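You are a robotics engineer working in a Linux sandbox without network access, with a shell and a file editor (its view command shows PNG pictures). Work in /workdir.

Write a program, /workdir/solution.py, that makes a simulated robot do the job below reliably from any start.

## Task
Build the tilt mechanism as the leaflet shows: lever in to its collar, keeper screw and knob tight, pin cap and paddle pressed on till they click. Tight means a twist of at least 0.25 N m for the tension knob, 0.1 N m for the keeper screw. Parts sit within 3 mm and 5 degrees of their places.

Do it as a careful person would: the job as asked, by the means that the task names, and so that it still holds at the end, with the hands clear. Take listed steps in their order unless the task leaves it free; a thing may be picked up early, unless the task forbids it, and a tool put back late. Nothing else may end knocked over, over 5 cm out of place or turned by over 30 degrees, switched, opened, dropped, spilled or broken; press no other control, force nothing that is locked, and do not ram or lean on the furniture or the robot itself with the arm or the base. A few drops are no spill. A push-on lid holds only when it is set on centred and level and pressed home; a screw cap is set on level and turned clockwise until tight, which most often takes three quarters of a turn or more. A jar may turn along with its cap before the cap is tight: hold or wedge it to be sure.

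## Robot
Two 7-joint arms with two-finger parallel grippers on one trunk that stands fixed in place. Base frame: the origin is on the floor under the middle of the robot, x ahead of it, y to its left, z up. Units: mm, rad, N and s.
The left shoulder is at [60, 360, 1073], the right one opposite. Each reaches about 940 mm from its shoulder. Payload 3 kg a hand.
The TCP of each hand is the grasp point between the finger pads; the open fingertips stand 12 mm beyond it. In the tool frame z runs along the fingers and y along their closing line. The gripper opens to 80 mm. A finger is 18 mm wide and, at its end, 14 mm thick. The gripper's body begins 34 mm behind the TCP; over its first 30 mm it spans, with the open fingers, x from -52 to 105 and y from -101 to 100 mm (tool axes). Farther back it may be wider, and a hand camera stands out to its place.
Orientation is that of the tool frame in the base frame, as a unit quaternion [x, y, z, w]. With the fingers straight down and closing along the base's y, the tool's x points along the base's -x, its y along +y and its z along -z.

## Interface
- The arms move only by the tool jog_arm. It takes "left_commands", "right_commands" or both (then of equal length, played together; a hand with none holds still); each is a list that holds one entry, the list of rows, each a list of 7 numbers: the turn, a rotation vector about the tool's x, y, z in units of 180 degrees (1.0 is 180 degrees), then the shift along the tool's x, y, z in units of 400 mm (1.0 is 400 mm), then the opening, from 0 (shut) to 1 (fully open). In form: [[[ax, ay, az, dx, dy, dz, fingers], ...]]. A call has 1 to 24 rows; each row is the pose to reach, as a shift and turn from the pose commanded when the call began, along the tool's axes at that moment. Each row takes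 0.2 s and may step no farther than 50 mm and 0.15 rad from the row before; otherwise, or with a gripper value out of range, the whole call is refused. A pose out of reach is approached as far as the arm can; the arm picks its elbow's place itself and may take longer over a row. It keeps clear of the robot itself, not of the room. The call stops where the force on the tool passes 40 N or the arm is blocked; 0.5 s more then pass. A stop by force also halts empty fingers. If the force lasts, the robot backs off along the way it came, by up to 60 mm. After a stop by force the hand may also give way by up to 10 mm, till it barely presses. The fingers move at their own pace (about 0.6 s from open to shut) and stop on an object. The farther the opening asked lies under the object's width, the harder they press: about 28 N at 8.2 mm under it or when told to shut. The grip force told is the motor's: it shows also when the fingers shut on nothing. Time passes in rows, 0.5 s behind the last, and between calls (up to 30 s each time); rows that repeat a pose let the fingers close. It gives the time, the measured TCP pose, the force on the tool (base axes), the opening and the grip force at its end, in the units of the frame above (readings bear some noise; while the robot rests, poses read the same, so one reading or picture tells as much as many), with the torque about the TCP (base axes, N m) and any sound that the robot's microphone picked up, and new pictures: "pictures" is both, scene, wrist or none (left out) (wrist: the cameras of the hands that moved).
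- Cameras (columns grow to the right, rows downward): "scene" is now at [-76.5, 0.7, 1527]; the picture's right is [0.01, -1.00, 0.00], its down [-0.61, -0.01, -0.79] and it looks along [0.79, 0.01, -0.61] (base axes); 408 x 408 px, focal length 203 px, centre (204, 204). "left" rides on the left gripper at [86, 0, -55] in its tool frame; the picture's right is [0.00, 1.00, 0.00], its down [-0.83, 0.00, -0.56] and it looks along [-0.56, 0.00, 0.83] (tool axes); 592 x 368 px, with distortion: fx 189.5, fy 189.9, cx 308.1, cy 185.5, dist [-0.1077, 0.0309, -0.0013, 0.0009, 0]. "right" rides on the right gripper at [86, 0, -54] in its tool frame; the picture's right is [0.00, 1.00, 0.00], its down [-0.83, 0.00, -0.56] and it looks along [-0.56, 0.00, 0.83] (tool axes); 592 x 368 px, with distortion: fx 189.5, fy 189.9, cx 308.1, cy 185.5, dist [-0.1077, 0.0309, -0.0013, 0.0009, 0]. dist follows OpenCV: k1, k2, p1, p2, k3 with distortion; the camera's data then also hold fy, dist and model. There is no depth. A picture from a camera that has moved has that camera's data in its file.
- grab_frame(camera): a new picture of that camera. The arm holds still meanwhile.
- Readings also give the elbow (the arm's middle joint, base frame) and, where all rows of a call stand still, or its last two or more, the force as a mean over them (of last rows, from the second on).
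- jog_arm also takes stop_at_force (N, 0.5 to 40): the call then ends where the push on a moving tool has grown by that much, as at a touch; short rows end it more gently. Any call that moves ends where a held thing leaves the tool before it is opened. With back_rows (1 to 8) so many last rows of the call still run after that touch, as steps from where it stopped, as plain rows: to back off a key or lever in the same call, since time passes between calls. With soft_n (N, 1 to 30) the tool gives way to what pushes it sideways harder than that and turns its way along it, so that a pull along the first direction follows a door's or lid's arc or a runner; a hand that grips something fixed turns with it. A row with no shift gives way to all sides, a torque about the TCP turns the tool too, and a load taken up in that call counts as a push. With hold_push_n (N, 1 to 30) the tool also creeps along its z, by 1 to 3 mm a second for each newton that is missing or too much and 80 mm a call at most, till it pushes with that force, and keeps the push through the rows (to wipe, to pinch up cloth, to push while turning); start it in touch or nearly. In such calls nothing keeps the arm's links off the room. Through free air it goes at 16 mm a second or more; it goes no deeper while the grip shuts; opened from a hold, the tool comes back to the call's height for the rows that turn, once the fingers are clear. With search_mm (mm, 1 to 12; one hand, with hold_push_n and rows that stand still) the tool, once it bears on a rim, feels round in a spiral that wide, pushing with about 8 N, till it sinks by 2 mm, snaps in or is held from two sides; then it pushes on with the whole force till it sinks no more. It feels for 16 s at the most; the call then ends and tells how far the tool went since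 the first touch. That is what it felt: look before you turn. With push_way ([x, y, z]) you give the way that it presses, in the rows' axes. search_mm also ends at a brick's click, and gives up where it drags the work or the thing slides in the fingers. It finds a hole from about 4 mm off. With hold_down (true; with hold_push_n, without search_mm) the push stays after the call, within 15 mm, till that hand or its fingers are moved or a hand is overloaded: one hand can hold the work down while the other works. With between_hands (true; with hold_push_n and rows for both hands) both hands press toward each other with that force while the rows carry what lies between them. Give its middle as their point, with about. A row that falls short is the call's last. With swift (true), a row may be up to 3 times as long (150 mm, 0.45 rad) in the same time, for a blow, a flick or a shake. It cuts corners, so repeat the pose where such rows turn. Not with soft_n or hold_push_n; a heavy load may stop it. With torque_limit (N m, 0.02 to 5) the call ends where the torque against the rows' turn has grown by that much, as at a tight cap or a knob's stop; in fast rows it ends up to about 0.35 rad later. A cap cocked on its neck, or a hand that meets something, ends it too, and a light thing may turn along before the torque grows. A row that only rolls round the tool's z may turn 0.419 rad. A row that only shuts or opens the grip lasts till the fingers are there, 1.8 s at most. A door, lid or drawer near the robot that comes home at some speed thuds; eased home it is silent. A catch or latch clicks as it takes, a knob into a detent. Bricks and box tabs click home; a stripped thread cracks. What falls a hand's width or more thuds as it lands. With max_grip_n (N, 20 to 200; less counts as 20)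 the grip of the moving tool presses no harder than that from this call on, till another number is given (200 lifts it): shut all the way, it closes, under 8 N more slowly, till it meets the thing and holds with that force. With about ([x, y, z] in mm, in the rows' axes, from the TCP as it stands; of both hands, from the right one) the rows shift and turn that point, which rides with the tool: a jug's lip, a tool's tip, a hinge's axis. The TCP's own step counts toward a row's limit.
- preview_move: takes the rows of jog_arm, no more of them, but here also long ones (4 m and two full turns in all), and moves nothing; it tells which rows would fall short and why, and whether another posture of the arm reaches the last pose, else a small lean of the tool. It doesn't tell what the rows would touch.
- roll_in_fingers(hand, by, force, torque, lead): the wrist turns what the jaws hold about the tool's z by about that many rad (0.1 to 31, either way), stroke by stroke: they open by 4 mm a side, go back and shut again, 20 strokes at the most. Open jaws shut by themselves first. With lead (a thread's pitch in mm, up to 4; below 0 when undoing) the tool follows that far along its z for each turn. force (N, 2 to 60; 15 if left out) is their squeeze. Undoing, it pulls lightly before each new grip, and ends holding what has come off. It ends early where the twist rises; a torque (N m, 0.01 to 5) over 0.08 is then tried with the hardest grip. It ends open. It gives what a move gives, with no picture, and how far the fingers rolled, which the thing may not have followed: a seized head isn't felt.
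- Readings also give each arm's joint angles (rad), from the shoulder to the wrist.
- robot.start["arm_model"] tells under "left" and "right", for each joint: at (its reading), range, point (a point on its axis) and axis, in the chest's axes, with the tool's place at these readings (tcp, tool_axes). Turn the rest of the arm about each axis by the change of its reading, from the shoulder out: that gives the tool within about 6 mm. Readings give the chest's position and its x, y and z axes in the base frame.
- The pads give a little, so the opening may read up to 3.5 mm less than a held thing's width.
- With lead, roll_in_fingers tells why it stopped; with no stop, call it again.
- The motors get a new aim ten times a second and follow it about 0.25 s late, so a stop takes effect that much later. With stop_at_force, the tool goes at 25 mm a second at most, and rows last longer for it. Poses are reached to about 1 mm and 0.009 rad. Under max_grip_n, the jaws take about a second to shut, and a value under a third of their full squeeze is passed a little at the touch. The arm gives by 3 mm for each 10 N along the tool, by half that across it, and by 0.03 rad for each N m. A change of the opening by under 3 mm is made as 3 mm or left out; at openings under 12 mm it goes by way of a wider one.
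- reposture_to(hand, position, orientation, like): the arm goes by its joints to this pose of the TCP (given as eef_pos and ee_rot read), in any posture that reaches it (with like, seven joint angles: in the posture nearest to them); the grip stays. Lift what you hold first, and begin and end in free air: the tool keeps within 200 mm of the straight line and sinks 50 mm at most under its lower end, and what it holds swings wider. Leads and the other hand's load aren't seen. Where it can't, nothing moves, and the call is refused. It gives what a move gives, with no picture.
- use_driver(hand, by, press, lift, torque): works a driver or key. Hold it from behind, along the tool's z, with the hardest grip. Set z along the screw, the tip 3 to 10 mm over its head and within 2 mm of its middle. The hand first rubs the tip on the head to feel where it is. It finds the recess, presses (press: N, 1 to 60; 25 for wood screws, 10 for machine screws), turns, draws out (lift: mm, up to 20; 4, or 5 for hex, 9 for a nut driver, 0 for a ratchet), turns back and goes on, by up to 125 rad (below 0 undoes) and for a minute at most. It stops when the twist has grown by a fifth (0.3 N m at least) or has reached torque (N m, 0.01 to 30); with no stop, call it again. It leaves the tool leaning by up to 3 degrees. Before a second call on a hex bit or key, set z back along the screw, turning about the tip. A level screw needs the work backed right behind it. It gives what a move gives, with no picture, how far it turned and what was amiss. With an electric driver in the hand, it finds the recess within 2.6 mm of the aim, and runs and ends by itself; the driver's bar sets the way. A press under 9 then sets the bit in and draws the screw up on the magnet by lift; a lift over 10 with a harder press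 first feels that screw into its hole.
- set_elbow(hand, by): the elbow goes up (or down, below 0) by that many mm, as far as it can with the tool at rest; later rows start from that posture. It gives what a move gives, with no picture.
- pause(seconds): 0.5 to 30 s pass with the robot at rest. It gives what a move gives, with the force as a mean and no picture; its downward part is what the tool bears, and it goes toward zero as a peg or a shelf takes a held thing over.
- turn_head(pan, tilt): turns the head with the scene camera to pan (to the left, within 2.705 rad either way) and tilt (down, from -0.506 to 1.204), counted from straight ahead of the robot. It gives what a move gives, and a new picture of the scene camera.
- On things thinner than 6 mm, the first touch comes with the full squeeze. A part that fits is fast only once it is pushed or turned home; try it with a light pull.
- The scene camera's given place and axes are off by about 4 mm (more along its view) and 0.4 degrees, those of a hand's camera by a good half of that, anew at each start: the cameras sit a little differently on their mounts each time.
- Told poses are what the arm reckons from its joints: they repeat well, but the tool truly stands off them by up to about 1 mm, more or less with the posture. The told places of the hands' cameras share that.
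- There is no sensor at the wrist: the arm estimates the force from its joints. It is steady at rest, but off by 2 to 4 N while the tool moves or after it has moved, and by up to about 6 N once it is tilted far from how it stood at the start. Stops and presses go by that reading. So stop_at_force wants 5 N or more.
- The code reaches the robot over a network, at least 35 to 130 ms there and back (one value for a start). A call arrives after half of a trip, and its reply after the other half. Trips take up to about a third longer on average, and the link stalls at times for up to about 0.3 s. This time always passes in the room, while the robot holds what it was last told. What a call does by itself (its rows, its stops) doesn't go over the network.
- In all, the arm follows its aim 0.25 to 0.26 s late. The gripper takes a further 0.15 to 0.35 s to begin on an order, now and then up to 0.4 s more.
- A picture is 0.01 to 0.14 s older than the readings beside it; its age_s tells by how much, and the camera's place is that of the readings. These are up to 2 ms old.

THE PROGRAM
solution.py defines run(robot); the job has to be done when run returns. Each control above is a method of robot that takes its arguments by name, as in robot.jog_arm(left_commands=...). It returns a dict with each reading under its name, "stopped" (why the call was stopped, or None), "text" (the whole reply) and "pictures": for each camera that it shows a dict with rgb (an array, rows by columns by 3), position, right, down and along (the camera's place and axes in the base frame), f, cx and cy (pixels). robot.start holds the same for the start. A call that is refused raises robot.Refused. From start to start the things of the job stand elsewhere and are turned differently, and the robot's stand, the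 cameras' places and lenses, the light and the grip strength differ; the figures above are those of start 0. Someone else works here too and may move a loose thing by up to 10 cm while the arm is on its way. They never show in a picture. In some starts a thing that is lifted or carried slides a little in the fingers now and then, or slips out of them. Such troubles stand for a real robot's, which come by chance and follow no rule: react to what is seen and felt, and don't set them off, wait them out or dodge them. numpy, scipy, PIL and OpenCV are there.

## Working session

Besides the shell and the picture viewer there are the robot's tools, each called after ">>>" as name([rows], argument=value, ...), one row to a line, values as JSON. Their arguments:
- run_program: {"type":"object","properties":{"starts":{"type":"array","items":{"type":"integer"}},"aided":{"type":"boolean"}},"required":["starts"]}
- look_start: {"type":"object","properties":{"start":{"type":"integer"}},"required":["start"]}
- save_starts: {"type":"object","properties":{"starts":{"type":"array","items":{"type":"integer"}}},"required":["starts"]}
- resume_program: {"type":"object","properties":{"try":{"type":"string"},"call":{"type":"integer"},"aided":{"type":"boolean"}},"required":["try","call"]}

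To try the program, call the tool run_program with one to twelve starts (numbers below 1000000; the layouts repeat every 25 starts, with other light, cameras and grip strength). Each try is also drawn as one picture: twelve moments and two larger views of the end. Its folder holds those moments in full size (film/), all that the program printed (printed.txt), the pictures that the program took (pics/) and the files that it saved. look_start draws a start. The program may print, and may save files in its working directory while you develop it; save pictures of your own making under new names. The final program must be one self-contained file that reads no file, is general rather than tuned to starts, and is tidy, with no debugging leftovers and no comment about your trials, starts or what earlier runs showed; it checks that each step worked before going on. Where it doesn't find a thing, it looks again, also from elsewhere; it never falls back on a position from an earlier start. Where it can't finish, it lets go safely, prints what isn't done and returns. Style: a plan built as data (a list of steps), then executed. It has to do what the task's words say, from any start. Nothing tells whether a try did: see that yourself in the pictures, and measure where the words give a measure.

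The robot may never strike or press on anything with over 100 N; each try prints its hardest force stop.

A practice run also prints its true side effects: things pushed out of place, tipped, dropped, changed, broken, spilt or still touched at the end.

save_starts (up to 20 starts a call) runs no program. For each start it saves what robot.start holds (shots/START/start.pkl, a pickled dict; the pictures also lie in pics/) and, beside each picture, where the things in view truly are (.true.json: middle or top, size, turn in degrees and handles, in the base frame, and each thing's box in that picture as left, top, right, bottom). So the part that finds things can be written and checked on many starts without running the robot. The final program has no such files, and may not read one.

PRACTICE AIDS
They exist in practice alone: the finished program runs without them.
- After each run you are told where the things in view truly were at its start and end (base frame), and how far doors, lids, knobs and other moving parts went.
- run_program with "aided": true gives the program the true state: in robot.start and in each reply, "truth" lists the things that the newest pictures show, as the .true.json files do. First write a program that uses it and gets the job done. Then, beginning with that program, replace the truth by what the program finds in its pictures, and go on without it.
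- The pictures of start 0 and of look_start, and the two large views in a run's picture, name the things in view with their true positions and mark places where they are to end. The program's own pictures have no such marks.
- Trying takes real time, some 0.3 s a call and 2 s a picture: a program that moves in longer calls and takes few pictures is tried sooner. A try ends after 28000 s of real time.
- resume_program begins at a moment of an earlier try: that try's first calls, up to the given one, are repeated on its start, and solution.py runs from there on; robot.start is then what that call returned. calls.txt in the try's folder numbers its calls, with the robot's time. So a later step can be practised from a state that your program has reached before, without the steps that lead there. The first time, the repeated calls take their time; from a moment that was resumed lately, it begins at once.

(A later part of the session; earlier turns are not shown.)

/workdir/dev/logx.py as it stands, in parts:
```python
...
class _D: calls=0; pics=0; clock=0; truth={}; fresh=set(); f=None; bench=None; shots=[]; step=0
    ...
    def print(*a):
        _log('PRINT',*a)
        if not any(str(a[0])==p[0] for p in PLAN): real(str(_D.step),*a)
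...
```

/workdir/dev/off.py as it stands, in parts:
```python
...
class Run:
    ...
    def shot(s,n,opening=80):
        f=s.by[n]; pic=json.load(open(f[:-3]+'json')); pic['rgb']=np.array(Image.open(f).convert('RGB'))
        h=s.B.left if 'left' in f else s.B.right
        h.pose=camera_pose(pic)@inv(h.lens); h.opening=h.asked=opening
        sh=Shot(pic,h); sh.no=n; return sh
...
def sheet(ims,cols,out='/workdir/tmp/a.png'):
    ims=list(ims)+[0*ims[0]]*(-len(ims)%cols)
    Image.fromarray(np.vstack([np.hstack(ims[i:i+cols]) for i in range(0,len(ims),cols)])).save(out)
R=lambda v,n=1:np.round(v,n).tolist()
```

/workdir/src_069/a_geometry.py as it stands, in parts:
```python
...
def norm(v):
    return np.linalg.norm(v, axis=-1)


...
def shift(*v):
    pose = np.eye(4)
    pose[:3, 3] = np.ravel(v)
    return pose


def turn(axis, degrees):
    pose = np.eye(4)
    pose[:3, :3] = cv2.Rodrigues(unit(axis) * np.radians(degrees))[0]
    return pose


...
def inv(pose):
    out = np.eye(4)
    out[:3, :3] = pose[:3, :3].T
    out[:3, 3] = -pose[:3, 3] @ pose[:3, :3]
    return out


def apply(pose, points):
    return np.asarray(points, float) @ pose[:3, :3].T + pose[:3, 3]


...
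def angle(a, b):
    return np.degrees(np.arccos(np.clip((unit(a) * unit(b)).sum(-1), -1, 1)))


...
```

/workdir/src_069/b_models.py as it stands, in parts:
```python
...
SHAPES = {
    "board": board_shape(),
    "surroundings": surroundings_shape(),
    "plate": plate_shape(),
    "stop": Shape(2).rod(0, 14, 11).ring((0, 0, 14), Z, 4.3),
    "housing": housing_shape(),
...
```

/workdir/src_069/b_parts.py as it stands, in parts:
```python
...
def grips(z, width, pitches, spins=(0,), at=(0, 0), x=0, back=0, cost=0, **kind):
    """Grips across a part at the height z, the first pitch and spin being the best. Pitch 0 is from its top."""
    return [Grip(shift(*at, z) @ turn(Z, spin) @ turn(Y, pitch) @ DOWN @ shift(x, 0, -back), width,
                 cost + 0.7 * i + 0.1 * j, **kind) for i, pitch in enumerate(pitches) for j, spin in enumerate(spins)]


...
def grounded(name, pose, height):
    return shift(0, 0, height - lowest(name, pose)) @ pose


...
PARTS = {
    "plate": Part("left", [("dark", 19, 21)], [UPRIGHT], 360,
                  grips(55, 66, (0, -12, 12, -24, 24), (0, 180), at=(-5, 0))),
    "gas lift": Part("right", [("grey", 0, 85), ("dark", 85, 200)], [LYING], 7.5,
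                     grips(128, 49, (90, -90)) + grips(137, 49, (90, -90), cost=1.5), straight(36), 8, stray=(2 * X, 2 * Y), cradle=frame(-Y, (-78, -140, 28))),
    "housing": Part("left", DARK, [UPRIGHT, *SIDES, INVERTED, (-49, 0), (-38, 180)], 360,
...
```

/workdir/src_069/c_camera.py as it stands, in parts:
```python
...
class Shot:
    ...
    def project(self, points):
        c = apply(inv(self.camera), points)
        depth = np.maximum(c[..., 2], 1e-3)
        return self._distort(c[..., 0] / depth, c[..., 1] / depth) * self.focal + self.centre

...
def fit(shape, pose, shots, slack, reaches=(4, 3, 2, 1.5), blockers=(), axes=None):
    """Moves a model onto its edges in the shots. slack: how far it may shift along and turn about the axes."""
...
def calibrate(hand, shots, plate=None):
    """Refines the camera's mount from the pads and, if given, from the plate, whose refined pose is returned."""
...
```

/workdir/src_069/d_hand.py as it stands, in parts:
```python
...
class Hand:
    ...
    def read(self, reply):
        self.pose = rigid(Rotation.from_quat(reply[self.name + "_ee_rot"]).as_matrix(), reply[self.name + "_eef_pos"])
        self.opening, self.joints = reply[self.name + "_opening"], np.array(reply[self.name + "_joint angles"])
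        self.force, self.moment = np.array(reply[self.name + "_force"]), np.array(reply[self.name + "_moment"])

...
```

View /workdir/tmp/a.png

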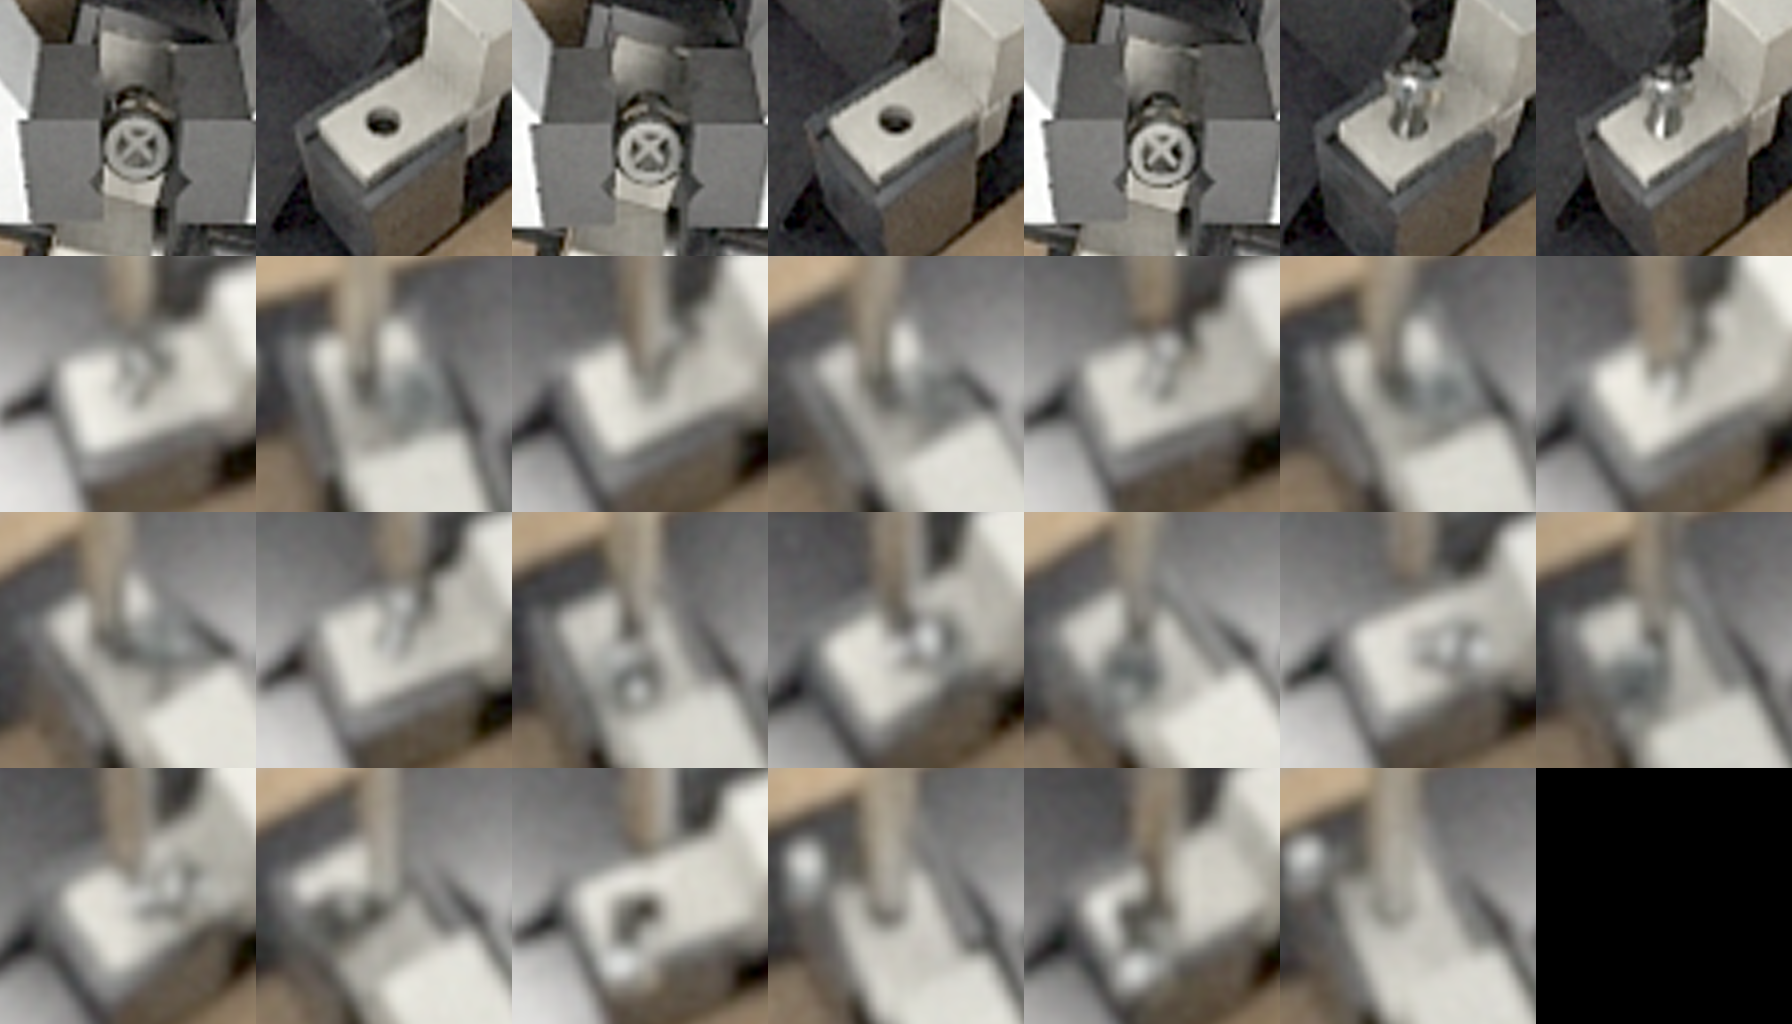

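```bash
cd /workdir; export OMP_NUM_THREADS=1; cat > tmp/m177.py <<'E'
exec(open('/workdir/dev/off.py').read())
def mounts(r,P):
    B=r.B; nos=sorted(r.by); first=None
    for i in range(10,len(nos)-8):
        if all('right' in r.by[n] for n in nos[i:i+4]) and all('left' in r.by[n] for n in nos[i+4:i+8]): first=i; break
    for h,k in ((B.right,first),(B.left,first+4)):
        sh=[r.shot(n) for n in nos[k:k+4]]
        P=grounded('plate',fit(SHAPES['plate'],P,sh,(5,5,1,0,0,3),(8,6,4,3,2,1.5),axes=P).pose,749)
        P=grounded('plate',calibrate(h,sh,P),749)
    return P
ims=[];M={}
for run,plate in (('070_start177',(712,153,-99)),('070_start175',(705,50,-101)),('070_start178',(707,53,-101)),('069_start167',(707,42,-101)),('069_start172',(706,100,-100)),('070_start181',(706,107,-100)),('069_start169',(704,154,-100))):
    r=Run(run); B=r.B; P=mounts(r,shift(plate[0],plate[1],749)@turn(Z,plate[2]+90)); M[run]=[h.mount for h in B.hands]
    for n,f in r.by.items():
        if 'right' in f and n>250:
            s=r.shot(n,6); T=inv(P)@s.tool
            if norm(T[:3,3]-(-48,-162,58))<9:
                g=PARTS['lever'].grips[0]
                L=min((s.tool@inv(g.pose) for g in PARTS['lever'].grips[:4]),key=lambda L:angle(L[:3,2],-P[:3,1]))
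                print(run,n,R(B.right.mount,1),'tool',R(T[:3,3]),'z',R(T[:3,2],2),'tip',R((inv(P)@L)[:3,3]))
                im=cv2.resize(np.uint8(np.clip(255*(s.rgb/255)**.55,0,255)),None,fx=8,fy=8,interpolation=cv2.INTER_CUBIC)
                for pts,c in ((apply(L,[(2.4*np.cos(a),2.4*np.sin(a),0) for a in np.arange(0,6.3,.5)]),(0,255,0)),(apply(L,[(8.7*np.cos(a),8.7*np.sin(a),74) for a in np.arange(0,6.3,.2)]),(0,255,0)),(apply(P,[(-46.2+4.3*np.cos(a),-33,52+4.3*np.sin(a)) for a in np.arange(0,6.3,.4)]),(255,0,0))):
                    for u,v in s.project(pts): cv2.circle(im,(int(u*8+4),int(v*8+4)),1,c,-1)
                u,v=s.project(apply(L,(0,0,40))).round().astype(int)
                ims.append(np.pad(im,((400,400),(400,400),(0,0)))[400+(v-40)*8:400+(v+24)*8,400+(u-14)*8:400+(u+14)*8][::-1,::-1])
pickle.dump(M,open('/workdir/tmp/mounts.pkl','wb'))
sheet(ims,8)
E
python3 tmp/m177.py
```

```text
070_start177 438 [-2.1, -0.3, -0.8, 0.2, 0.2, -0.1] tool [-48.1, -161.6, 58.3] z [0.5, 0.0, -0.86] tip [-45.3, -43.6, 53.0]
070_start177 492 [-2.1, -0.3, -0.8, 0.2, 0.2, -0.1] tool [-49.0, -162.0, 58.0] z [0.5, -0.0, -0.87] tip [-45.5, -44.1, 52.0]
070_start175 369 [-0.4, -0.4, -0.1, 0.0, 0.0, -0.1] tool [-50.4, -167.3, 58.8] z [0.38, -0.01, -0.92] tip [-46.1, -49.4, 52.9]
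070_start178 477 [0.1, 0.7, 6.4, 0.3, 0.2, -0.1] tool [-51.2, -166.6, 57.5] z [0.39, -0.0, -0.92] tip [-48.1, -48.6, 51.6]
069_start167 368 [0.6, 1.7, -5.8, 0.0, 0.1, 0.0] tool [-47.6, -164.9, 57.5] z [0.38, 0.0, -0.92] tip [-45.5, -46.8, 51.4]
069_start172 394 [1.3, 1.0, -2.8, 0.3, 0.1, 0.0] tool [-50.1, -165.7, 57.9] z [0.39, 0.0, -0.92] tip [-46.4, -47.7, 52.4]
070_start181 435 [0.7, 0.4, -3.4, -0.1, 0.3, -0.0] tool [-47.4, -160.8, 58.4] z [0.39, 0.0, -0.92] tip [-45.5, -42.8, 52.7]
069_start169 359 [-2.9, 3.4, -2.3, -0.3, 0.5, -0.2] tool [-47.3, -161.9, 58.1] z [0.5, 0.01, -0.87] tip [-44.7, -43.9, 52.9]
```

View /workdir/tmp/a.png

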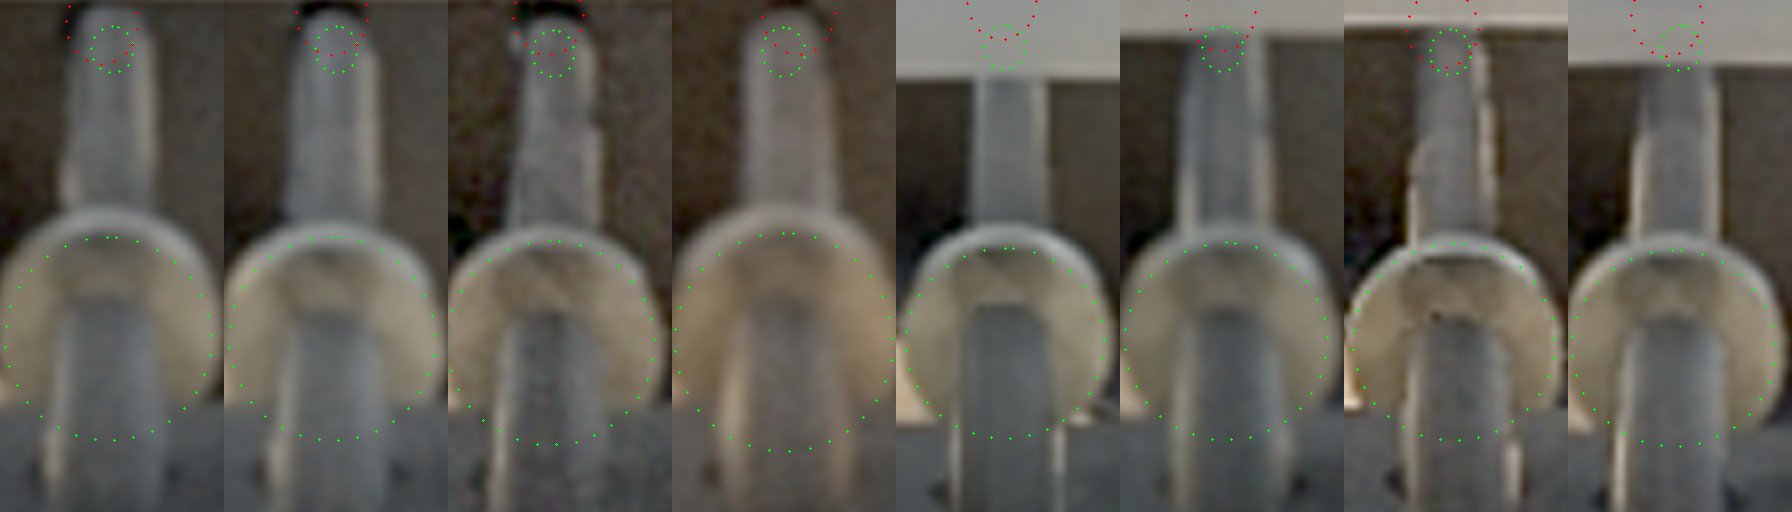

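```bash
cd /workdir; wc -l src/*.py
```

```text
   256 src/a_geometry.py
   122 src/b_models.py
   156 src/b_parts.py
   184 src/c_camera.py
   309 src/c_camera2.py
   228 src/d_hand.py
   185 src/e_bench.py
   253 src/f_sight.py
   283 src/g_moves.py
   540 src/h_steps.py
  2516 total
```

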